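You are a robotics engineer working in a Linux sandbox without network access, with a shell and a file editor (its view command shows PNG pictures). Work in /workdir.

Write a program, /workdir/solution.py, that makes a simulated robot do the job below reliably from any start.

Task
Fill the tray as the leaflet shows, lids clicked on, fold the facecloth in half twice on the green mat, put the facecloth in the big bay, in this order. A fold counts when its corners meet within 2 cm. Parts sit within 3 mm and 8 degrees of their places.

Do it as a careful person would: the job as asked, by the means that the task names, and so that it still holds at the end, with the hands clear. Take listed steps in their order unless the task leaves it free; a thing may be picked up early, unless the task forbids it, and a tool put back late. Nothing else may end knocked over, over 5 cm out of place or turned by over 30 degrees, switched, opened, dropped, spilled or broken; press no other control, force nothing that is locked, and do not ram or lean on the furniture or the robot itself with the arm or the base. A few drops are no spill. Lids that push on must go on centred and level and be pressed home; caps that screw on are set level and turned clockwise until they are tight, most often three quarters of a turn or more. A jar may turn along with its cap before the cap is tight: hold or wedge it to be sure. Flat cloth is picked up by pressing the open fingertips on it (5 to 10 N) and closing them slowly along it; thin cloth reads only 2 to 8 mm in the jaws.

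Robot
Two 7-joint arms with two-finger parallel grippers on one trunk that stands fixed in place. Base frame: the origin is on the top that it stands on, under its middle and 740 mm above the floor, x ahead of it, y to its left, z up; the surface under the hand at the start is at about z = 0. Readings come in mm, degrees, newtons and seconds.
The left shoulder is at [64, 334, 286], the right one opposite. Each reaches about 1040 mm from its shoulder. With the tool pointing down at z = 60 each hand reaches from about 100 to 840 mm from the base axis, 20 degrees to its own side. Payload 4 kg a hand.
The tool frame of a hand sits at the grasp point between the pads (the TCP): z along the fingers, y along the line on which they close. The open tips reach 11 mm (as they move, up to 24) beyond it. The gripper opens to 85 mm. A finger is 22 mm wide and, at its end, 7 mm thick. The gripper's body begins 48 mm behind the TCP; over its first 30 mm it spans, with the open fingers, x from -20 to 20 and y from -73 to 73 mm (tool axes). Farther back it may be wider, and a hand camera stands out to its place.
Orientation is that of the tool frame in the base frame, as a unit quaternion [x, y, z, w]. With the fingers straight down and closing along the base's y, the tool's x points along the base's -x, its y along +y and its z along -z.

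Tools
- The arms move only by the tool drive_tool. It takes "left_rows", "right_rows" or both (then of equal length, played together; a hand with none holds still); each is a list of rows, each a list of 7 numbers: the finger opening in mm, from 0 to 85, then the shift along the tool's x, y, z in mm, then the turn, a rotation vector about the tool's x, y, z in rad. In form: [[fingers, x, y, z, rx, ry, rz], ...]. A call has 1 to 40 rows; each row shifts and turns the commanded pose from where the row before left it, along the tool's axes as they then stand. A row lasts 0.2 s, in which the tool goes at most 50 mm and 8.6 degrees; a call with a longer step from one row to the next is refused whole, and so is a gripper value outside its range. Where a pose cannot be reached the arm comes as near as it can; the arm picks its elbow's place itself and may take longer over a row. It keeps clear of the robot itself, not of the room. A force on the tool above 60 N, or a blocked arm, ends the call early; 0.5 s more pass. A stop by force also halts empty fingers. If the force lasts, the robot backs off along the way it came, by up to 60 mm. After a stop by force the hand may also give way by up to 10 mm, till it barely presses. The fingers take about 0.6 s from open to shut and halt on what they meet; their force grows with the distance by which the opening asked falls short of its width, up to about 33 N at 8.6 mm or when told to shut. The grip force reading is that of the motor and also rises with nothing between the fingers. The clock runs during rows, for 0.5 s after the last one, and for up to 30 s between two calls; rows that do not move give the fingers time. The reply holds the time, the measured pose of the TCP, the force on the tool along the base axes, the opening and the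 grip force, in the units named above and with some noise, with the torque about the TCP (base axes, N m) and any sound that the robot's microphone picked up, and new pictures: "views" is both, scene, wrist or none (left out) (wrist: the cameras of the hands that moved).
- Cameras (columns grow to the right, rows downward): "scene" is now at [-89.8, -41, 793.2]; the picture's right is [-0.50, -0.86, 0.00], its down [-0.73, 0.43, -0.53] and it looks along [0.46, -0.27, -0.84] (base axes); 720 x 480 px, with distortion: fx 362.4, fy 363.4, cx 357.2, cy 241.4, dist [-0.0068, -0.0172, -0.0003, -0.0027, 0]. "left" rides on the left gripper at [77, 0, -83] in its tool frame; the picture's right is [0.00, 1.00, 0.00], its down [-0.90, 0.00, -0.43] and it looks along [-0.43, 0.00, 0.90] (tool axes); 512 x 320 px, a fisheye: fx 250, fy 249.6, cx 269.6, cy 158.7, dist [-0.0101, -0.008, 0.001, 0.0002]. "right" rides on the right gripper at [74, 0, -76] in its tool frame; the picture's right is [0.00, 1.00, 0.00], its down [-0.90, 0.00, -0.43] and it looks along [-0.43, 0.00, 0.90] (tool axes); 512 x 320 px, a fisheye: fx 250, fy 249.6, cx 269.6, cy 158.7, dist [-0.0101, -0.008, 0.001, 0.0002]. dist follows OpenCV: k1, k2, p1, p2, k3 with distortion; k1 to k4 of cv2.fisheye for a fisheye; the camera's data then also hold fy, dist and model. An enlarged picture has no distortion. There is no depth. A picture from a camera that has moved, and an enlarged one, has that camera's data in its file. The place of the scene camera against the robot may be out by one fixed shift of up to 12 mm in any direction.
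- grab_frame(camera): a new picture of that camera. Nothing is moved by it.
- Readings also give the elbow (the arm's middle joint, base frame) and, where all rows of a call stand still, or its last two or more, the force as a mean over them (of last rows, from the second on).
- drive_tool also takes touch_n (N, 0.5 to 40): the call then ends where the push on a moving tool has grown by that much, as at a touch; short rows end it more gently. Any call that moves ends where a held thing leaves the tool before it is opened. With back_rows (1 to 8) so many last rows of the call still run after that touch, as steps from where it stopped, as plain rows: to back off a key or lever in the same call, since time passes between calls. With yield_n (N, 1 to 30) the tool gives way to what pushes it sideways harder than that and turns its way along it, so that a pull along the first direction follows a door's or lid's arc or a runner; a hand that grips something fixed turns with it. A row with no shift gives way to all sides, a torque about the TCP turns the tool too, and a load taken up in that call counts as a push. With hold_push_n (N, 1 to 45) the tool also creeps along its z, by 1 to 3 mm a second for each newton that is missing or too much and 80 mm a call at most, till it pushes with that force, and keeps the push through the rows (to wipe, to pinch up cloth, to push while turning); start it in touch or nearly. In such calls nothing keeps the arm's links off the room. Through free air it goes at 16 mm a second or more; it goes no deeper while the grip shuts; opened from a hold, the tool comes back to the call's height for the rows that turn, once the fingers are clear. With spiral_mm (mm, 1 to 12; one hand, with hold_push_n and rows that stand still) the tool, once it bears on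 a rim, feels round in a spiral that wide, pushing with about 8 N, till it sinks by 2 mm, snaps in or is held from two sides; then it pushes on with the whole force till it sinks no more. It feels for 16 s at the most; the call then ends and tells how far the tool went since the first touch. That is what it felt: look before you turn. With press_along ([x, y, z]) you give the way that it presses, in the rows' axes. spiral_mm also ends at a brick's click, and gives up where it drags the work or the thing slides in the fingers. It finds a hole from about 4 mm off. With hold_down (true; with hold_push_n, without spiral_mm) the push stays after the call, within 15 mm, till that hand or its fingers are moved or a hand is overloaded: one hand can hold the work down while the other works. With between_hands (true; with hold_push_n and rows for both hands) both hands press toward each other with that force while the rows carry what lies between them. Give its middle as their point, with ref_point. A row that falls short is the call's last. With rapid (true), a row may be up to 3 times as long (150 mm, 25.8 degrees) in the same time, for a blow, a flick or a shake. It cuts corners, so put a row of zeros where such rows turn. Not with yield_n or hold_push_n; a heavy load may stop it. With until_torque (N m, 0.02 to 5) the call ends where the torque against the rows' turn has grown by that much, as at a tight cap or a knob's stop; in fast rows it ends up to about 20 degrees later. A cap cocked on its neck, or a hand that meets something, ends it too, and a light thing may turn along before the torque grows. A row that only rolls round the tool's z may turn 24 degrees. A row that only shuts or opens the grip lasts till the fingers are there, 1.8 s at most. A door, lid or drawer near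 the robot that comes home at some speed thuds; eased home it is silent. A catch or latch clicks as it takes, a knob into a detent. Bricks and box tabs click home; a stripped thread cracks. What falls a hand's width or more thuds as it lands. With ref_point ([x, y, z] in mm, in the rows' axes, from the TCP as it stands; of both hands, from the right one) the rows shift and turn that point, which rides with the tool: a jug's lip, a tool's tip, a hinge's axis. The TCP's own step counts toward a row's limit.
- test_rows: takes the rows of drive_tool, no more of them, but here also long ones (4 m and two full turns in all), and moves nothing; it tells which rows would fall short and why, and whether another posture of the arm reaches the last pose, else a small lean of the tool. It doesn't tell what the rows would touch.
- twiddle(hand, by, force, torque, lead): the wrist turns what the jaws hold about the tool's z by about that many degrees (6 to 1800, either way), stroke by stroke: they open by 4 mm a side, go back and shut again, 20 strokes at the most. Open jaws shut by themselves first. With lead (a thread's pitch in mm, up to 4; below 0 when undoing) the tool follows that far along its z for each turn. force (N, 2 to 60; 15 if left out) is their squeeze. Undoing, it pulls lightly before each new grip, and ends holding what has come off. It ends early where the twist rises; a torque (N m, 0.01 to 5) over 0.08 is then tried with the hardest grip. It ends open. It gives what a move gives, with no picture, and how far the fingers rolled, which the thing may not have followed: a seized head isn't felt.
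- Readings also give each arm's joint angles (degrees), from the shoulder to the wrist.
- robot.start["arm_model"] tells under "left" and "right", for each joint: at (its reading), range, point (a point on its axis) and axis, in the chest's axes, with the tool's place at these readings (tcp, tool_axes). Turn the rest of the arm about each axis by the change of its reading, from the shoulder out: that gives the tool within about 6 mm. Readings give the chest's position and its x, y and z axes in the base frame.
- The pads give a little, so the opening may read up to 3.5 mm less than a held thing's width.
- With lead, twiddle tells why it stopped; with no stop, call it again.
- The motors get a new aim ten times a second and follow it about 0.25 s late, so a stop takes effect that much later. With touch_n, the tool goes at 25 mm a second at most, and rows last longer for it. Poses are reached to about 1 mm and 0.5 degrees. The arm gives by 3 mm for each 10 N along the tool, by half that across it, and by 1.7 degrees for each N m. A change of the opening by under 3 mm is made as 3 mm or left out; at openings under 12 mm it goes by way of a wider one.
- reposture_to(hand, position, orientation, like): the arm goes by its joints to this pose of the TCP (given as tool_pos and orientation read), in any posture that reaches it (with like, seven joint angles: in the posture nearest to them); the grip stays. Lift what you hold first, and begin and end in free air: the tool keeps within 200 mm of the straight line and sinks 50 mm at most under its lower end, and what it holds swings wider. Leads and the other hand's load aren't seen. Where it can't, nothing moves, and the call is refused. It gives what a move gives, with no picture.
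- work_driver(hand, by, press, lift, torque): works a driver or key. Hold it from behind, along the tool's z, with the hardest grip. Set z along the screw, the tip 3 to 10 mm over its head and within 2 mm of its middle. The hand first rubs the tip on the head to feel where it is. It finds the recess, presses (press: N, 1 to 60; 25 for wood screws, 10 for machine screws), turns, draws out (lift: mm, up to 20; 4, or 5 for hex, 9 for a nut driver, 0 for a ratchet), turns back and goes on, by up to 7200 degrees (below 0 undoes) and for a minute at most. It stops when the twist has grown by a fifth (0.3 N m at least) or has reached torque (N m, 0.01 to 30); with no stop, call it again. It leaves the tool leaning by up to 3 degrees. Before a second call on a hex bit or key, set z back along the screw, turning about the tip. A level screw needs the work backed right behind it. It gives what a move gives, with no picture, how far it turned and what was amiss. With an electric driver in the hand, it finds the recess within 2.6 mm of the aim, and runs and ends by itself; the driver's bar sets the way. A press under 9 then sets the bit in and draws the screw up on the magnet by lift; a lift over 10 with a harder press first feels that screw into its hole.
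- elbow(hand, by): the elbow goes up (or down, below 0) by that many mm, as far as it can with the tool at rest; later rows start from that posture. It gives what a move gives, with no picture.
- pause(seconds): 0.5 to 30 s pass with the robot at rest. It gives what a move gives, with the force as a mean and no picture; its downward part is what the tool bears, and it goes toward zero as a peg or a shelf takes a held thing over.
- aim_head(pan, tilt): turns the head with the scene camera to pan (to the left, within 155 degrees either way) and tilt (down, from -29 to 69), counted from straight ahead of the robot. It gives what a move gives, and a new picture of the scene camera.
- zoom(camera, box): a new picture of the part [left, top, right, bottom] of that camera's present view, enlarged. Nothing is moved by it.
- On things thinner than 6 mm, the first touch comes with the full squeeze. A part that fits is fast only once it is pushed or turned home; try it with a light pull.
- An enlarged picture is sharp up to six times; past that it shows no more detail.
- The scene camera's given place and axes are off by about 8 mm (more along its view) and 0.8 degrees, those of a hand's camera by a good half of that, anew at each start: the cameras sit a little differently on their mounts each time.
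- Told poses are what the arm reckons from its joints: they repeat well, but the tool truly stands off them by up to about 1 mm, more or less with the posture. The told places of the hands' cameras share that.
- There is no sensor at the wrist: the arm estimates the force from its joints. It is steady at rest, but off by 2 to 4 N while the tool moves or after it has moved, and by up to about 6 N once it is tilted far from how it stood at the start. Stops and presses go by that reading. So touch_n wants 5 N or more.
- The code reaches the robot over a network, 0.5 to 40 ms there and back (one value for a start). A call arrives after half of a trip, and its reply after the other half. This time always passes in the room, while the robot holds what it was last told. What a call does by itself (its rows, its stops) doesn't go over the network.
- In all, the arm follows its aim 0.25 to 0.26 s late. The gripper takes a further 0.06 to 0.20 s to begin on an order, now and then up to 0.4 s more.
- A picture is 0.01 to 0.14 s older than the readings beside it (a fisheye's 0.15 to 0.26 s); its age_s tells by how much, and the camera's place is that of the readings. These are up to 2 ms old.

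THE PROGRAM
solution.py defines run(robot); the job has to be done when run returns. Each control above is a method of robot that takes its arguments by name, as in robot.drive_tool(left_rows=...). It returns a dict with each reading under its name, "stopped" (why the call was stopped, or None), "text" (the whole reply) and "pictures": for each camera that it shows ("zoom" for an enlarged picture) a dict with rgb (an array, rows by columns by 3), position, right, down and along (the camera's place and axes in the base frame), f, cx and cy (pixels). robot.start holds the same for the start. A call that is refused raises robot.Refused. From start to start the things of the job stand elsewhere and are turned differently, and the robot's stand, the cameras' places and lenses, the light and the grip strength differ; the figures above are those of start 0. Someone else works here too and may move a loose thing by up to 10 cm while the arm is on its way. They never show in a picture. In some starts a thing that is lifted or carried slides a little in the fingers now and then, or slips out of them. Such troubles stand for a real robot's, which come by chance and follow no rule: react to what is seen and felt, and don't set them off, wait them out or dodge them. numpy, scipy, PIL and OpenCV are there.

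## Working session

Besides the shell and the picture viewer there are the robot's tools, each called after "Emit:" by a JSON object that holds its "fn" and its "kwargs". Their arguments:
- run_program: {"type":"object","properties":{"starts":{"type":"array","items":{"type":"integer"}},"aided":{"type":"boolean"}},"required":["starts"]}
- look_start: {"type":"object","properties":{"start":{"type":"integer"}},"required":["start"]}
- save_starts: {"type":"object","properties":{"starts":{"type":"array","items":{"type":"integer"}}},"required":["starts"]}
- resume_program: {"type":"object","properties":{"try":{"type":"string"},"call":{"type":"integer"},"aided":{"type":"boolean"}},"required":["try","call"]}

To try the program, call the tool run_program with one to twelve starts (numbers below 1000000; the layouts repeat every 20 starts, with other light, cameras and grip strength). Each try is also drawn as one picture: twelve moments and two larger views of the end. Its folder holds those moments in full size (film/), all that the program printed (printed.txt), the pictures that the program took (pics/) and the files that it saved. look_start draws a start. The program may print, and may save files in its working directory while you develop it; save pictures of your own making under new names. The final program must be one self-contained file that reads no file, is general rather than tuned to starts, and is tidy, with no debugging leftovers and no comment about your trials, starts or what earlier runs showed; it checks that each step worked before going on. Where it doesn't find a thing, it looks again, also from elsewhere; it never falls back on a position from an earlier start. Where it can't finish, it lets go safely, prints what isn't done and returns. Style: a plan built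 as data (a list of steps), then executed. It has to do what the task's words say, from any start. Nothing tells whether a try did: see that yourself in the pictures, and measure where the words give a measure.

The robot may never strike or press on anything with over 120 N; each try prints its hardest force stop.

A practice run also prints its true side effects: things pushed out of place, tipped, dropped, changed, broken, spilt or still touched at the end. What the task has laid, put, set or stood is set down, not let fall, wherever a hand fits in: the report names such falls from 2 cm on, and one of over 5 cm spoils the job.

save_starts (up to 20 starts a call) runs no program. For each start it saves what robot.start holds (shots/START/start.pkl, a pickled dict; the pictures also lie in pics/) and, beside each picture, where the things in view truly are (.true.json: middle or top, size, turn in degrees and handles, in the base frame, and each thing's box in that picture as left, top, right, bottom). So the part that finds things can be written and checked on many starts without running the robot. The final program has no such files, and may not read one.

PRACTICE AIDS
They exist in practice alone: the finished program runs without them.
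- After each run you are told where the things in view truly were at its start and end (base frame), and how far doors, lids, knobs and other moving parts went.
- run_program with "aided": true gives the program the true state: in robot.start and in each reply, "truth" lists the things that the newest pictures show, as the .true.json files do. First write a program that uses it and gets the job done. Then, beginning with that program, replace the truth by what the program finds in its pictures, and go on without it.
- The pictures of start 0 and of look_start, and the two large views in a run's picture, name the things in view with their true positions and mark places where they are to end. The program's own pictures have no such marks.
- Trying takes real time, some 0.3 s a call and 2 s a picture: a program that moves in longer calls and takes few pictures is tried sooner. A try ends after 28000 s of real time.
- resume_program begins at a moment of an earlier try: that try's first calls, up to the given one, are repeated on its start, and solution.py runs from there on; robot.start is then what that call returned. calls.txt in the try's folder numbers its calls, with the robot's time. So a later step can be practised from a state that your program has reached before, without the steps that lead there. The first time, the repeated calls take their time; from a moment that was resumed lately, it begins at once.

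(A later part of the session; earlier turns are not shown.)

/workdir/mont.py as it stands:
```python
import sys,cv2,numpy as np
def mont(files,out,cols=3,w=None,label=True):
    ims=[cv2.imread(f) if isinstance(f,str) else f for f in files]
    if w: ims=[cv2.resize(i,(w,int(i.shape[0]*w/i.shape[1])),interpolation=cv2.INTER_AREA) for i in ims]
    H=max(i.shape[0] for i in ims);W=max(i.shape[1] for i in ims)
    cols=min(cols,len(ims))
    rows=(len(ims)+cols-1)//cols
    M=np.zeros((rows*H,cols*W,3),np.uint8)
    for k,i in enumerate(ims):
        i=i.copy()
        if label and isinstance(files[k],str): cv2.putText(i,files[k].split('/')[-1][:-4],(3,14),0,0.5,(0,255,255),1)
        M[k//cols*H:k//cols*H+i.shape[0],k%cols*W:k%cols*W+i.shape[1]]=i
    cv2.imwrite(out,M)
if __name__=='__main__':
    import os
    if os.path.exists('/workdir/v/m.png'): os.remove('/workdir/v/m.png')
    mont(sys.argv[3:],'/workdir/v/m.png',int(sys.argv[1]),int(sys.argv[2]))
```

```bash
cd /workdir && ls && wc -l solution.py && awk 'length>120 {print FILENAME": "FNR": "length}' src/*.py && grep -n "def pose_in_hand" -A70 src/*.py
```

```text
__pycache__
a.py
b.py
build.py
cl.py
cl.sh
dev
dev0.py
ed.py
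fa.py
fb.py
fc.py
fd.py
fe.py
ff.py
fg.py
fh.py
fi.py
fitdims.py
fj.py
fk.py
fl.py
fm.py
fn.py
g_cloth_old.py
gaps.pkl
gaps2.pkl
lg.sh
lib.py
lint.py
m1.py
m2.py
mock.py
mont.py
mounts.pkl
off.py
pics
runs
shots
solution.py
src
src_bak_029
src_bak_032
src_bak_034
src_bak_035
src_bak_036
src_bak_037
st.py
start0
sv.py
t1.py
t10.py
t11.py
t12.py
t13.py
t14.py
t15.py
t16.py
t17.py
t18.py
t19.py
t2.py
t20.py
t21.py
t22.py
t23.py
t3.py
t4.py
t5.py
t6.py
t7.py
t8.py
t9.py
truth.py
v
2435 solution.py
src/c_shapes.py: 274: 125
src/d_fit.py: 134: 123
src/d_fit.py: 142: 124
src/d_fit.py: 178: 126
src/d_fit.py: 202: 123
src/e_bench.py: 49: 122
src/e_bench.py: 51: 121
src/e_bench.py: 133: 121
src/e_bench.py: 282: 181
src/e_bench.py: 312: 124
src/f_parts.py: 22: 125
src/f_parts.py: 84: 121
src/f_parts.py: 97: 122
src/f_parts.py: 147: 165
src/f_parts.py: 188: 132
src/f_parts.py: 220: 133
src/f_parts.py: 400: 155
src/g_cloth.py: 44: 121
src/g_cloth.py: 194: 123
src/g_cloth.py: 196: 215
src/g_cloth.py: 197: 125
src/g_cloth.py: 277: 197
src/g_cloth.py: 342: 121
src/g_cloth.py: 372: 123
src/g_cloth.py: 427: 123
src/g_cloth.py: 531: 123
src/g_cloth.py: 614: 122
src/h_plan.py: 51: 142
src/f_parts.py:203:def pose_in_hand(bench, views, part, held):
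src/f_parts.py-204-    """Measures how the part sits in the fingers, starting from how it sat before. The left camera sees the comb nearly
src/f_parts.py-205-    end on, so a small shift along the comb counts only as far as the hand's own camera bears it out."""
src/f_parts.py-206-    tool, screens = views[-1].tool, bench.others()
src/f_parts.py-207-    pads, expected = tool @ Pose((0, 0, tip_reach(views[-1].opening) - 6)), tool @ held
src/f_parts.py-208-    slides = grid(16, 2)[:, [0, 2, 1]] @ pads.axes.T
src/f_parts.py-209-    swung = [pads @ Pose(axes=turn([0, np.radians(a), 0])) @ pads.inverse @ expected for a in range(-30, 31, 3)]
src/f_parts.py-210-    scores = np.array([match(views, part, pose, slides, 1.5, screens) for pose in swung])
src/f_parts.py-211-    which, slide = np.unravel_index(scores.argmax(), scores.shape)
src/f_parts.py-212-    poses = [refine(views, part.shape, pose, 2, (3, 1, 3, 2, 3, 2), screens, pads)
src/f_parts.py-213-             for pose in (expected, swung[which].shifted(slides[slide]))]
src/f_parts.py-214-    kept, slid = (match(views, part, pose, tolerance=0.5, screens=screens)[0] for pose in poses)
src/f_parts.py-215-    found, along = poses[int(slid > kept + 0.02)] if max(kept, slid) > 0.35 else expected, pads.axes[:, 0]
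src/f_parts.py-216-    shift = (found.at - expected.at) @ pads.axes
src/f_parts.py-217-    if part is COMB and found.angle_to(expected) < 4 and np.all(np.abs(shift) < [7, 3, 2.5]):
src/f_parts.py-218-        own = refine(views[-1:], part.shape, expected, 2, (3, 1, 0.3, 2, 0.3, 2), screens, pads)
src/f_parts.py-219-        found = found.shifted(along * (np.median([0, shift[0], (own.at - expected.at) @ along]) - shift[0]))
src/f_parts.py-220-    log('  in hand', views[-1].opening, kept, slid, off(pads.inverse @ found, pads.inverse @ expected), terr(bench.rig, part, found))
src/f_parts.py-221-    return tool.inverse @ found
src/f_parts.py-222-
src/f_parts.py-223-
src/f_parts.py-224-def check_hold(hand, grip):
src/f_parts.py-225-    if hand.width < max(0.8, grip.width - 8.5):
src/f_parts.py-226-        raise Slipped
src/f_parts.py-227-
src/f_parts.py-228-
src/f_parts.py-229-def top_of(part, pose):
src/f_parts.py-230-    return (pose @ part.shape.corners)[:, 2].max()
src/f_parts.py-231-
src/f_parts.py-232-
src/f_parts.py-233-def take(bench, hand, seat):
src/f_parts.py-234-    """Grips the part; returns the grip and the part's pose in the hand, or None if that has to be tried anew."""
src/f_parts.py-235-    part, pose = seat.part, bench.poses[seat.part]
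src/f_parts.py-236-    in_holder = bench.carriers.get(part) is HOLDER
src/f_parts.py-237-    mark = HOLDER if part is COMB and in_holder else part
src/f_parts.py-238-    play = LOOSE if (in_holder and part is BRUSH) or np.abs(pose.axes[2]).max() < 0.99999 else ON_TABLE
src/f_parts.py-239-    has_fallen = not in_holder and (pose.tilt > 1 or part in bench.carriers)
src/f_parts.py-240-    needed = GLIMPSED if has_fallen or mark in bench.faint else SEEN
src/f_parts.py-241-    views = []
src/f_parts.py-242-    for clearance, spare, reach in ((70, 38, 2 if has_fallen else 6), (32, 0, 1.5)):
src/f_parts.py-243-        taking = plan_grasp(bench, hand, seat)[1]
src/f_parts.py-244-        if taking is None:
src/f_parts.py-245-            return None
src/f_parts.py-246-        hand.fingers = min(taking.opening + spare, 85.0)
src/f_parts.py-247-        rise = max(top_of(part, pose) + clearance - taking.tool.at[2], clearance)
src/f_parts.py-248-        bench.travel(hand, hand.drawn_in(taking.tool.shifted(taking.way * rise)))
src/f_parts.py-249-        if keep_track(bench, hand.look()):
src/f_parts.py-250-            return None
src/f_parts.py-251-        views.append(close_look(hand, mark, bench.poses[mark]))
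src/f_parts.py-252-        relative = bench.poses[part].inverse @ taking.tool.at
src/f_parts.py-253-        if not measure(bench, views, mark, reach, play, needed=needed):
src/f_parts.py-254-            find_again(bench, HOLDER if in_holder else part)
src/f_parts.py-255-            return None
src/f_parts.py-256-    above, tool, grip = hand.pose, Pose(bench.poses[part] @ relative, taking.tool.axes), taking.grip
src/f_parts.py-257-    hand.move(tool, speed=SLOW, touch_n=8)
src/f_parts.py-258-    if norm(hand.pose.at - tool.at) < 3:
src/f_parts.py-259-        hand.settle_at(tool, 0.5)
src/f_parts.py-260-        hand.set_fingers(max(0.0, grip.width - 12), rows=4, rest=2)
src/f_parts.py-261-        log('  gripped', hand.width, hand.force)
src/f_parts.py-262-        if max(0.8, grip.width - 8.5) < hand.width < grip.width + 5:
src/f_parts.py-263-            del bench.poses[part]
src/f_parts.py-264-            bench.carriers.pop(part, None)
src/f_parts.py-265-            return grip, taking.grasp.inverse
src/f_parts.py-266-        hand.set_fingers(taking.opening)
src/f_parts.py-267-    log('  MISSED', hand.pose.at - tool.at, hand.width)
src/f_parts.py-268-    hand.move(above, speed=STEADY)
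src/f_parts.py-269-    if needed == GLIMPSED:
src/f_parts.py-270-        find_again(bench, mark)
src/f_parts.py-271-    return None
src/f_parts.py-272-
src/f_parts.py-273-
```

```bash
cd /workdir && awk 'length>120 && $0 !~ /^ *log\(/ {print FILENAME":"FNR": "$0}' src/*.py; grep -n "\.force\|self.force" src/*.py; cat build.py; cat off.py
```

```text
src/c_shapes.py:274:              (Grip((0, 0, 17), 90, 3.6), *(Grip((x, -17, -0.9), 90, 34, 0, Pose(axes=ON_SIDE.T), 11) for x in (0, 25, -25))),
src/d_fit.py:134:     near, around = (ndimage.gaussian_filter(votes.reshape(-1, side, side), np.array([0.5, k, k]) * thing.shape.radius / 14,
src/d_fit.py:142:     """Turns and shifts a pose in all ways, in ever finer steps, while the pictures agree better; returns score and pose."""
src/d_fit.py:178:             if min(cv2.minAreaRect(np.float32(pixels))[1]) > 0.25 * view.f * min(thing.shape.size) / norm(view.eye - pose.at):
src/d_fit.py:202:     is_level = (side == 2 or not thing.girths) and normal[2] > (0.998 if side == 2 else 0.99) and abs(shift[2] - floor) < 3
src/e_bench.py:49:         tracks.append(np.vstack([np.linspace(start.at, via, bend, endpoint=False), np.linspace(via, goal.at, 49 - bend)]))
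src/e_bench.py:51:     lifts = np.transpose([relief.lift(tracks[:, k, None] + cloud @ axes.T) for k, axes in enumerate(turns)]) + margin + 2
src/e_bench.py:312:     return shown > 0.7 and match([view], thing, pose, grid(4, 2), 2, screens).max() < (0.2 if thing in bench.faint else 0.3)
src/f_parts.py:22:         pairs, middle = itertools.product(self.part.alike(bench.poses[self.part]), self.goals(bench)), self.part.shape.middle
src/f_parts.py:84:     """The strain and the hand's pose for seating a part that it holds in this way; the pose is None if there is none."""
src/f_parts.py:97:     """How to take a part: the grip, its pose on the part, the hand's pose, its opening and the way that it comes from."""
src/g_cloth.py:44:             layers = np.dstack([(red > PINK[0]) & (yellow < PINK[1] + 0.15 * red), (red > -0.1) & (light > -0.5), clear])
src/g_cloth.py:194:     inset, inset_aside = (edge_inset(bench, view, corner.outer + UP * (level + 3), *order) for order in (ways, ways[::-1]))
src/g_cloth.py:197:     return max(np.hypot(inset + 1, 5), np.hypot(max(overhang, inset - overhang), max(overhang_aside, inset_aside, widening)))
src/g_cloth.py:342:     """Lifts the cloth with one hand and lays it out so that its lowest corner trails; returns the way that it points."""
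src/g_cloth.py:372:     options = sorted(itertools.product(range(-90, 91, 30), range(-60, 61, 30)), key=lambda ends: norm(wrap(ends - wished)))
src/g_cloth.py:427:     """The right hand keeps a corner. The left takes an edge, and then the corner that trails: a neighbour of the first."""
src/g_cloth.py:531:         lead(bench, {rig.left: hem @ [(0, -90, 75), (0, -150, 95), (0, -180, 75)]}, [facing_of(bench, rig.left)], CARRYING)
src/g_cloth.py:614:     gap = corner_gap(bench, right, OpenCorner(bay @ (-74, 78, -8), bay.axes[:, 0], -bay.axes[:, 1], corner.depth + 2), 20)
src/f_parts.py:174:            log('  NUDGE', shift, hand.pose.at - tool.at, hand.force)
src/f_parts.py:261:        log('  gripped', hand.width, hand.force)
src/f_parts.py:301:        log('  down', bool(reply["stopped"]), fall, hand.pose.at - tool.at, hand.force, hand.rig.clicks - clicks)
src/f_parts.py:306:        log('  SPIRAL', hand.pose.at - tool.at, hand.force)
src/f_parts.py:310:            log('  press', hand.pose.at - tool.at, hand.force, hand.rig.clicks - clicks)
src/g_cloth.py:270:    log('  touch', fingertips(bench, hand)[2], hand.force[2])
src/g_cloth.py:383:    log('  lay', facings[0], norm(hand_line(bench)), facings, rig.left.force, rig.right.force)
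import sys,glob,re,pickle,base64,zlib,os
src=''.join(open(f).read() for f in sorted(glob.glob('/workdir/src/*.py')))
open('/workdir/lib.py','w').write(src+'\ndef log(*a): print(*a)\n')
files=[a for a in sys.argv[1:] if a.endswith('.py')]; froms=[a for a in sys.argv[1:] if not a.endswith('.py')]
if files:
    saved={}
    for run in froms:   # runs that may be resumed
        n=int(re.search(r'start(\d+)',run)[1]); d='/workdir/runs/'+run
        st=pickle.load(open(d+'/first.pkl' if os.path.exists(d+'/first.pkl') else f'/workdir/shots/{n}/start.pkl','rb'))
        st['pictures']={k:{a:b for a,b in p.items() if a!='rgb'} for k,p in st['pictures'].items()}
        states=[]
        with open(d+'/state.pkl','rb') as f:
            while f.peek(1): states.append(pickle.load(f))
        saved[n]=(st,states)
    src+='\nSAVED=%r\n'%base64.b64encode(zlib.compress(pickle.dumps(saved)))+open('/workdir/dev/common.py').read()+''.join(open(f).read() for f in files)
else:
    src=''.join(l for l in src.splitlines(True) if not re.match(r'\s*log\(',l))
open('/workdir/solution.py','w').write(src)
compile(src,'solution.py','exec')
import pickle,glob,json,sys,types,time
from lib import *
import lib
from mont import mont
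np.set_printoptions(precision=2,suppress=True,linewidth=200)
def load(run):
    run=run if run.startswith('/') or run.startswith('runs') else 'runs/'+run
    files=sorted(glob.glob(run+'/pics/*_zoom.png'),key=lambda f:int(f.split('/')[-1].split('_')[0])); recs=[]
    with open(run+'/views.pkl','rb') as f:
        while True:
            try: recs.append(pickle.load(f))
            except EOFError: break
    files=files[-len(recs):] if len(files)>len(recs) else files
    TT={}; out=[]; mounts={'left':np.zeros(6),'right':np.zeros(6)}
    for r,fn in zip(recs,files):
        if r['side']=='scene': continue
        v=View.__new__(View); v.__dict__.update(r); v.file=fn
        v.m0=np.array(r['mount']); v.rgb=cv2.imread(fn)[:,:,::-1].copy(); v.tool=Pose(*r['tool']); mounts[r['side']][:]=r['mount']; v.mount=mounts[r['side']]
        v.memo={}; o=r.get('other'); v.other_hand=[(gripper_shape(round(o[2])),Pose(*o[:2])),(wrist_shape(o[3]),Pose(*o[:2]))] if o else []
        if 'table_tint' not in r: v.table_tint=TT.setdefault(r['side'],usual_tint(cv2.imread(run+f'/pics/000_{r["side"]}.png')[:,:,::-1]))
        out.append(v)
    return out
def tpose(v,name,z=None):
    for t in v.truth:
        if t['name']==name:
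            c=t.get('centre',t.get('top')); return standing(c[0],c[1],t.get('foot_top_z',[0])[0],t['yaw'])
def draw(v,items,scale=1,sp=0.7):
    im=cv2.resize(v.rgb[:,:,::-1],None,fx=scale,fy=scale,interpolation=cv2.INTER_CUBIC).copy()
    for shape,pose in items:
        p,_=shape.outline(pose.inverse@v.eye,sp)
        for x,y in (v.project(pose@p)+.5)*scale-.5:
            if 0<=x<im.shape[1]-1 and 0<=y<im.shape[0]-1: im[int(round(y)),int(round(x))]=(255,0,255)
    return im
def uv(u,v,z=0): return np.array([(u+v)*.70711,(v-u)*.70711,z])
def touv(p): p=np.asarray(p,float); return np.stack([(p[...,0]-p[...,1])*.70711,(p[...,0]+p[...,1])*.70711,p[...,2]],-1)
import os
try: os.remove('/workdir/v/m.png')
except OSError: pass
```

```bash
cd /workdir && cat src/h_plan.py; cat ed.py; cat lint.py
```

```text
# ---------------------------------------------------------------- the plan

@dataclass(frozen=True)
class Step:
    """If its action fails, the plan goes on from `back` steps before it, `retries` times at most."""
    name: str
    action: object
    back: int = 0
    retries: int = 1


def clear_hands(bench):
    """Sets down what the hands still hold, and takes them away from the work."""
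    hand = bench.rig.right
    if MAT in bench.poses:
        put_cloth_down(bench)
        for either in (hand, hand.other):
            park(bench, either)
        return
    if hand.width > hand.fingers + 1.5:
        hand.move(Pose(at_height(hand.pose.at, 25), hand.pose.axes), speed=SLOW, touch_n=6)
        hand.set_fingers(min(hand.width + 12, 85))
    hand.move(hand.drawn_in(Pose(at_height(hand.pose.at, 240), hand.pose.axes)), speed=STEADY)


PLAN = [
    Step("find the tray", find_tray),
    Step("find the leaflet", find_leaflet),
    Step("find the parts", find_parts),
    Step("set the left camera on the tray", post_watcher),
    *(Step(f"put the {seat.part.name} in its place", functools.partial(put_in_place, seat=seat)) for seat in SEATS),
    Step("check the filled tray", check_tray),
    Step("set the left camera for the cloth", refit_left_camera),
    Step("find the green mat", find_mat),
    Step("fold the facecloth in half", first_fold),
    Step("fold it in half again", second_fold, back=1, retries=4),
    Step("find the big bay", check_tray),
    Step("put the facecloth in the big bay", stow_cloth, back=3, retries=3),
    Step("check the packed tray", check_tray),
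]


def run(robot):
    bench = Bench(Rig(robot))
    failures, done = [0] * len(PLAN), 0
    while done < len(PLAN):
        step = PLAN[done]
        try:
            log('STEP', step.name, NCALL[0], bench.rig.readings['t'], time.time() - T0, save(bench, step.name), TAG.__setitem__(0, step.name))
            step.action(bench)
            done += 1
        except StepFailed as reason:
            print(f"Could not {step.name}: {reason}.")
            log('FAILED', reason)
            failures[done] += 1
            if failures[done] > step.retries:
                break
            done -= step.back
            with contextlib.suppress(StepFailed):
                clear_hands(bench)
    with contextlib.suppress(StepFailed):
        clear_hands(bench)
    print("Not done: " + "; ".join(step.name for step in PLAN[done:]) + "." if PLAN[done:] else "The job is done.")
    log('END', bench.rig.readings['t'], time.time() - T0)
import re
def sub(fn,a,b,n=1):
    s=open(fn).read(); assert s.count(a)>=1,(fn,a); open(fn,'w').write(s.replace(a,b) if n==0 else s.replace(a,b,n))
def subdef(fn,name,new):
    s=open(fn).read(); m=re.search(r'^(def|class) '+name+r'\b.*?(?=\n\n\n|\Z)',s,re.S|re.M); assert m,name
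    open(fn,'w').write(s[:m.start()]+new.strip('\n')+('\n' if m.end()==len(s) else '')+s[m.end():])
import ast,sys,builtins,symtable
src=open('solution.py').read(); top=symtable.symtable(src,'s','exec')
G={s.get_name() for s in top.get_symbols() if s.is_assigned() or s.is_imported() or s.is_namespace()}|set(dir(builtins)); used=set()
def walk(t):
    for s in t.get_symbols():
        if s.is_global() and s.is_referenced():
            used.add(s.get_name())
            if s.get_name() not in G: print('UNDEFINED',s.get_name(),'in',t.get_name())
        if '-u' in sys.argv and t.get_type()=='function' and s.is_local() and not s.is_referenced() and s.get_name() not in('_','self') and not any(s.get_name() in c.get_identifiers() for c in t.get_children()) and not s.get_name().startswith('.'): print('unused local',s.get_name(),t.get_name())
    for c in t.get_children(): walk(c)
walk(top)
if '-u' in sys.argv:
    print('unused',G-used-set(dir(builtins)))
    T=ast.parse(src); attrs={n.attr for n in ast.walk(T) if isinstance(n,ast.Attribute)}
    print('unused methods',[f.name for c in ast.walk(T) if isinstance(c,ast.ClassDef) for f in c.body if isinstance(f,ast.FunctionDef) and f.name not in attrs and not f.name.startswith('__')])
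    print('long',[i+1 for i,l in enumerate(src.splitlines()) if len(l)>120])
```

```bash
cd /workdir && grep -n "force" src/b_robot.py; sed -n 272,277p src/c_shapes.py; sed -n 132,143p src/d_fit.py; sed -n 174,180p src/d_fit.py; sed -n 200,204p src/d_fit.py; sed -n 44,54p src/e_bench.py; sed -n 308,313p src/e_bench.py; sed -n 20,25p src/f_parts.py; sed -n 42,46p src/g_cloth.py; sed -n 192,198p src/g_cloth.py; sed -n 370,374p src/g_cloth.py; sed -n 529,532p src/g_cloth.py; sed -n 612,617p src/g_cloth.py; cat dev/common.py
```

```text
44:    def force(self):
45:        return self.reading("ft_force")
127:    def press_down(self, force, rows, **options):
128:        return self.stay(rows, hold_push_n=force, press_along=(-UP @ self.pose.axes).tolist(), **options)
            (Grip((0, 0, 11), 90, 56.6),))
COMB = Thing("pocket comb", "horn", 180, Shape(block(89.5, 3.6, 0, 34, paint="horn")),
             (Grip((0, 0, 17), 90, 3.6), *(Grip((x, -17, -0.9), 90, 34, 0, Pose(axes=ON_SIDE.T), 11) for x in (0, 25, -25))),
             detail=np.array(list(itertools.product(range(-36, 37), (-1.8, 1.8), (25, 28)))))
BRUSH = Thing("toothbrush", "blue", 360, Shape(
    drum(9, 0, 57, paint="blue").smooth(False), drum(11.4, 57, 60, paint="blue"),
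        votes[votes > 0.05] *= shape.distance(pose.inverse @ points[votes > 0.05]) > 3
    side = round(np.sqrt(len(ground)))
    near, around = (ndimage.gaussian_filter(votes.reshape(-1, side, side), np.array([0.5, k, k]) * thing.shape.radius / 14,
                                            mode=("constant", "nearest", "nearest")) for k in (1, 2))
    votes = near - 1.3 * around
    peaks = np.flatnonzero((votes == ndimage.maximum_filter(votes, 13)) & (votes > 0.15 * votes.max()))
    return points.reshape(-1, 3)[peaks[np.argsort(-votes.ravel()[peaks])]]


def climb(views, thing, pose, tolerances, screens=()):
    """Turns and shifts a pose in all ways, in ever finer steps, while the pictures agree better; returns score and pose."""
    cube = np.array(list(itertools.product((0, -0.5, 0.5, -1, 1), repeat=3)))
    for view in views:
        points = pose @ thing.detail[~thing.shape.hides(thing.detail, pose.inverse @ view.eye)]
        if len(points):
            pixels = view.project(points[unscreened(view, points, screens)])
            if min(cv2.minAreaRect(np.float32(pixels))[1]) > 0.25 * view.f * min(thing.shape.size) / norm(view.eye - pose.at):
                values += list(np.linalg.norm(np.hstack([sample(g, pixels) for g in gradients(view)]), axis=1))
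    return float(np.mean(values)) if len(values) > 60 else PLAIN
    shift = pose @ thing.shape.middle - rest @ thing.shape.middle
    floor = min((0, BIG_BAY.at[2]), key=lambda level: abs(level - shift[2]))
    is_level = (side == 2 or not thing.girths) and normal[2] > (0.998 if side == 2 else 0.99) and abs(shift[2] - floor) < 3
    return rest.shifted(at_height(shift, floor)) if is_level else pose

        vias = np.vstack([vias[len(vias) // 2], bench.poses[TRAY] @ (grid(160, 40) * [1, 0.85, 0] + [100, -25, 0])])
    vias[:, 2] = (start.at[2] + goal.at[2]) / 2
    tracks = []
    for via in vias:
        bend = np.clip(round(48 * norm(via - start.at) / (norm(via - start.at) + norm(goal.at - via) + 1e-6)), 1, 47)
        tracks.append(np.vstack([np.linspace(start.at, via, bend, endpoint=False), np.linspace(via, goal.at, 49 - bend)]))
    tracks = np.array(tracks)
    lifts = np.transpose([relief.lift(tracks[:, k, None] + cloud @ axes.T) for k, axes in enumerate(turns)]) + margin + 2
    routes = []
    for track, lift in zip(tracks, lifts if load else np.maximum(lifts, 0)):
        steps = np.r_[0, np.linalg.norm(np.diff(track[:, :2], axis=0), axis=1) + start.angle_to(goal) / 48]
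    pose = bench.poses[thing]
    points = pose @ thing.shape.cloud[::5]
    screens = bench.others(thing, TRAY)
    shown = tally(view, open_pixels(view)[None], points[unscreened(view, points, screens), None])[1].sum() / len(points)
    return shown > 0.7 and match([view], thing, pose, grid(4, 2), 2, screens).max() < (0.2 if thing in bench.faint else 0.3)

    def has_part(self, bench):
        """Whether the part was last seen about here, and turned about this way."""
        pairs, middle = itertools.product(self.part.alike(bench.poses[self.part]), self.goals(bench)), self.part.shape.middle
        return any(norm(pose @ middle - goal @ middle) < 15 and pose.angle_to(goal) < 20 for pose, goal in pairs)


                clear &= ~silhouette(view, shape, pose, 2)
            red, yellow, light = np.moveaxis(tint_map(view), 2, 0)
            layers = np.dstack([(red > PINK[0]) & (yellow < PINK[1] + 0.15 * red), (red > -0.1) & (light > -0.5), clear])
            seen = sample((layers & clear[..., None]).astype(np.float32), view.project(ground))
            pink, pale, shown = pink + seen[..., 0], pale + seen[..., 1], shown + seen[..., 2]
    overhang, overhang_aside = (spine - hem - corner.depth, 0) if corner.depth else (-hem, -side - 1)
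    corner.depth = spine
    inset, inset_aside = (edge_inset(bench, view, corner.outer + UP * (level + 3), *order) for order in (ways, ways[::-1]))
    widening = other_side - side - CLOTH_SIDE / 2 - 2 if len(bench.open_corners) == 1 else 0
    log('  gap', hand.side, 'hem %.0f side %.0f length %.0f width %.0f depth %.0f over %.0f' % (hem, side, spine - hem, other_side - side, corner.depth, overhang), np.array([inset, inset_aside]), cloth_truth(bench))
    return max(np.hypot(inset + 1, 5), np.hypot(max(overhang, inset - overhang), max(overhang_aside, inset_aside, widening)))

        return all(rig.left.gap_to_other(*pair) > min(gap - 6, 18) for pair in zip(*poses))

    options = sorted(itertools.product(range(-90, 91, 30), range(-60, 61, 30)), key=lambda ends: norm(wrap(ends - wished)))
    facings = next(filter(is_clear, options), (90, 0))
    lead(bench, ways, turns(facings), 170)
    park(bench, rig.right)
    if pinch_top_layer(bench, rig.left, hem @ [0, -70, 0], 2):
        lead(bench, {rig.left: hem @ [(0, -90, 75), (0, -150, 95), (0, -180, 75)]}, [facing_of(bench, rig.left)], CARRYING)
        let_go(rig.left)
    lead(bench, {right: way}, [90 + bay.yaw], CARRYING)
    let_go(right)
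    gap = corner_gap(bench, right, OpenCorner(bay @ (-74, 78, -8), bay.axes[:, 0], -bay.axes[:, 1], corner.depth + 2), 20)
    outline = bay.inverse @ Spread(bench, [right.look(bench.poses[MAT] @ bay.at, 170)], 28).outline
    log('STOWED', gap, true_gap(bench), outline.min(0), outline.max(0))
    if np.any(np.abs(outline[:, :2]) > BIG_BAY_SIZE / 2 + 8):

# ---- dev only
import re,pickle,time,traceback
np.set_printoptions(precision=1,suppress=True,linewidth=200)
def log(*a):
    with open('log.txt','a') as f: print(re.sub(r'(?<=\S) +',' ',' '.join(str(round(x,2) if isinstance(x,float) else x) for x in a)).replace('[ ','[').replace(' ]',']'),file=f)
def uv(u,v,z=0): return np.array([(u+v)*.70711,(v-u)*.70711,z])
def touv(p): p=np.asarray(p,float); return np.stack([(p[...,0]-p[...,1])*.70711,(p[...,0]+p[...,1])*.70711,p[...,2]],-1)
NCALL=[0]; CAP=[1e9]; T0=time.time()
_call=Rig.call
def _dcall(self,name,**a):
    NCALL[0]+=1
    if time.time()-T0>CAP[0]: raise TimeoutError
    r=_call(self,name,**a)
    if r['stopped'] and 'as much as was asked' not in r['stopped']: log('  STOP',NCALL[0],r['stopped'])
    for k in r:
        if k not in ('stopped','text','t','truth','pictures','chest position','chest axes','head pan, tilt') and not k.startswith(('left_','right_')) and 'joints allow' not in k and 'so far' not in k and 'stopped in' not in k and 'as much as was asked' not in str(r[k]) and name not in ('test_rows','zoom','grab_frame'): log('  #',NCALL[0],k,':',r[k])
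    return r
Rig.call=_dcall
_look=Hand.look
def _dlook(self,*a,**k):
    v=_look(self,*a,**k); v.n=NCALL[0]
    with open('views.pkl','ab') as f:
        pickle.dump(dict(n=v.n,side=self.side,f=v.f,middle=v.middle,told_eye=v.told_eye,told_axes=v.told_axes,mount=v.mount.copy(),table_tint=v.table_tint.copy(),tool=(v.tool.at,v.tool.axes),opening=v.opening,other=[(h.pose.at,h.pose.axes,h.width,h.camera.at) for h in (self.rig.left,self.rig.right) if h is not self][0],truth=self.rig.readings.get('truth'),args=a,tag=TAG[0]),f)
    return v
Hand.look=_dlook
TAG=['']
def truth(rig,n):
    for t in rig.readings.get('truth') or []:
        if t['name']==n: return t
def tcloth(rig,tag=''):
    t=truth(rig,'facecloth')
    if t: log('  cloth',tag,NCALL[0],rig.readings['t'],touv(t['own_corners']).round().astype(int).tolist(),t['lies_open'],t['top_z'],'w',rig.left.width,rig.right.width)
    return t and np.array(t['own_corners'])
import os
START=int(os.getcwd().split('start')[-1].split('_')[0]) if 'start' in os.getcwd() else -1
def off(a,b): return 'd%s r%s'%(a.at-b.at,np.degrees(Rotation.from_matrix(a.axes@b.axes.T).as_rotvec()))
def terr(rig,thing,pose):
    t=truth(rig,thing.name)
    if not t: return 'TRUE ?'
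    return 'TRUE%s yaw %.0f tilt %s/%.0f'%(pose@thing.shape.middle-(t.get('centre') or t['top']),wrap(pose.yaw-t['yaw'],thing.period or 1e-3),t.get('tilt'),pose.tilt)
def save(bench,tag):
    r=bench.rig
    with open('state.pkl','ab') as f: pickle.dump(dict(tag=tag,n=NCALL[0],carriers={a.name:b.name for a,b in bench.carriers.items()},t=r.readings['t'],poses={k.name:(p.at,p.axes) for k,p in bench.poses.items()},hands=[(h.mount,h.table_tint,h.fingers) for h in (r.left,r.right)]),f)
def cloth_truth(bench):
    t=truth(bench.rig,'facecloth')
    if not t: return 'n%d'%NCALL[0]
    c=bench.poses[MAT].inverse@np.array(t['own_corners']); D=np.linalg.norm(c-np.roll(c,-1,0),axis=1)
    g=' '.join('%s%d:%.0f'%(h.side[0],np.argmin(d),d.min()) for h in (bench.rig.left,bench.rig.right) if h.fingers==0 for d in [np.linalg.norm(c-fingertips(bench,h),axis=1)])
    return 'n%d T%s D%s open %s top %s %s'%(NCALL[0],str(c.round().astype(int).tolist()).replace(' ',''),D.round().astype(int),t['lies_open'],t['top_z'],g)
def show_spread(bench,s):
    return 'area %.2f '%(s.area/9e4)+' '.join('(%.0f,%.0f|%.1f)'%(*t.at[:2],t.squareness) for t in s.tips)+' '+cloth_truth(bench)

def begin(robot):
    """A bench for a fresh or a resumed try."""
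    import base64,zlib,types
    if robot.start['t']<0.5:
        first=dict(robot.start); first['pictures']={k:{a:b for a,b in p.items() if a!='rgb'} for k,p in first['pictures'].items()}
        pickle.dump(first,open('first.pkl','wb')); return Bench(Rig(robot))
    first,states=pickle.loads(zlib.decompress(base64.b64decode(SAVED)))[START]
    pickle.dump(first,open('first.pkl','wb'))
    for p in first['pictures'].values(): p['rgb']=np.random.randint(0,255,(320,512,3)).astype(np.uint8)
    rig=Rig(types.SimpleNamespace(start=first)); rig.robot=robot; rig.readings.update(robot.start); bench=Bench(rig)
    states=[s for s in states if s['t']<=robot.start['t']+.01]; st=states[-1]
    with open('state.pkl','ab') as f:
        for s in states: pickle.dump(s,f)
    ALL={t.name:t for t in globals().values() if isinstance(t,Thing)}
    bench.poses.update({ALL[k]:Pose(*v) for k,v in st['poses'].items()}); bench.carriers={ALL[a]:ALL[b] for a,b in st.get('carriers',{}).items()}
    for h,(m,t,f) in zip((rig.left,rig.right),st['hands']): h.mount[:]=m; h.table_tint[:]=t; h.fingers=0.0 if h.width<10 else min(h.width,85.0)
    log('RESUMED',st['tag'],st['t'],robot.start['t'],os.getcwd())
    return bench
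def true_scene(bench):
    bench.poses[MAT]=standing(173,-251,0,-45); bench.poses[TRAY]=standing(400,-484,0,-45)

def peek(bench,point,radius,name=''):
    """scene zoom round a point of the mat's frame"""
    rig=bench.rig; c=pickle.load(open('first.pkl','rb'))['pictures']['scene']
    L=(bench.poses[MAT]@point-c['position'])@camera_axes(c); m=L[:2]/L[2]*c['f']+[c['cx'],c['cy']]; h=max(c['f']*radius/L[2],20)
    m=np.clip(m,[1.5*h,h],[720-1.5*h,480-h])
    im=rig.call('zoom',camera='scene',box=[int(v) for v in (m[0]-1.5*h,m[1]-h,m[0]+1.5*h,m[1]+h)])['pictures']['zoom']['rgb']
    with open('views.pkl','ab') as f: pickle.dump(dict(side='scene'),f)
    cv2.imwrite('p%03d%s.png'%(NCALL[0],name),np.asarray(im,np.uint8)[:,:,::-1])
def snap(bench,hand,point,radius,name=''):
    v=hand.look(bench.poses[MAT]@point,radius); cv2.imwrite('p%03d%s.png'%(NCALL[0],name),v.rgb[:,:,::-1]); return v
def true_gap(bench):
    t=truth(bench.rig,'facecloth')
    if not t: return 'n%d'%NCALL[0]
    c=np.array(t['own_corners'])[:,:2]; return 'true %s n%d'%(np.sort([norm(a-b) for a,b in itertools.combinations(c,2)]).round().astype(int),NCALL[0])
```

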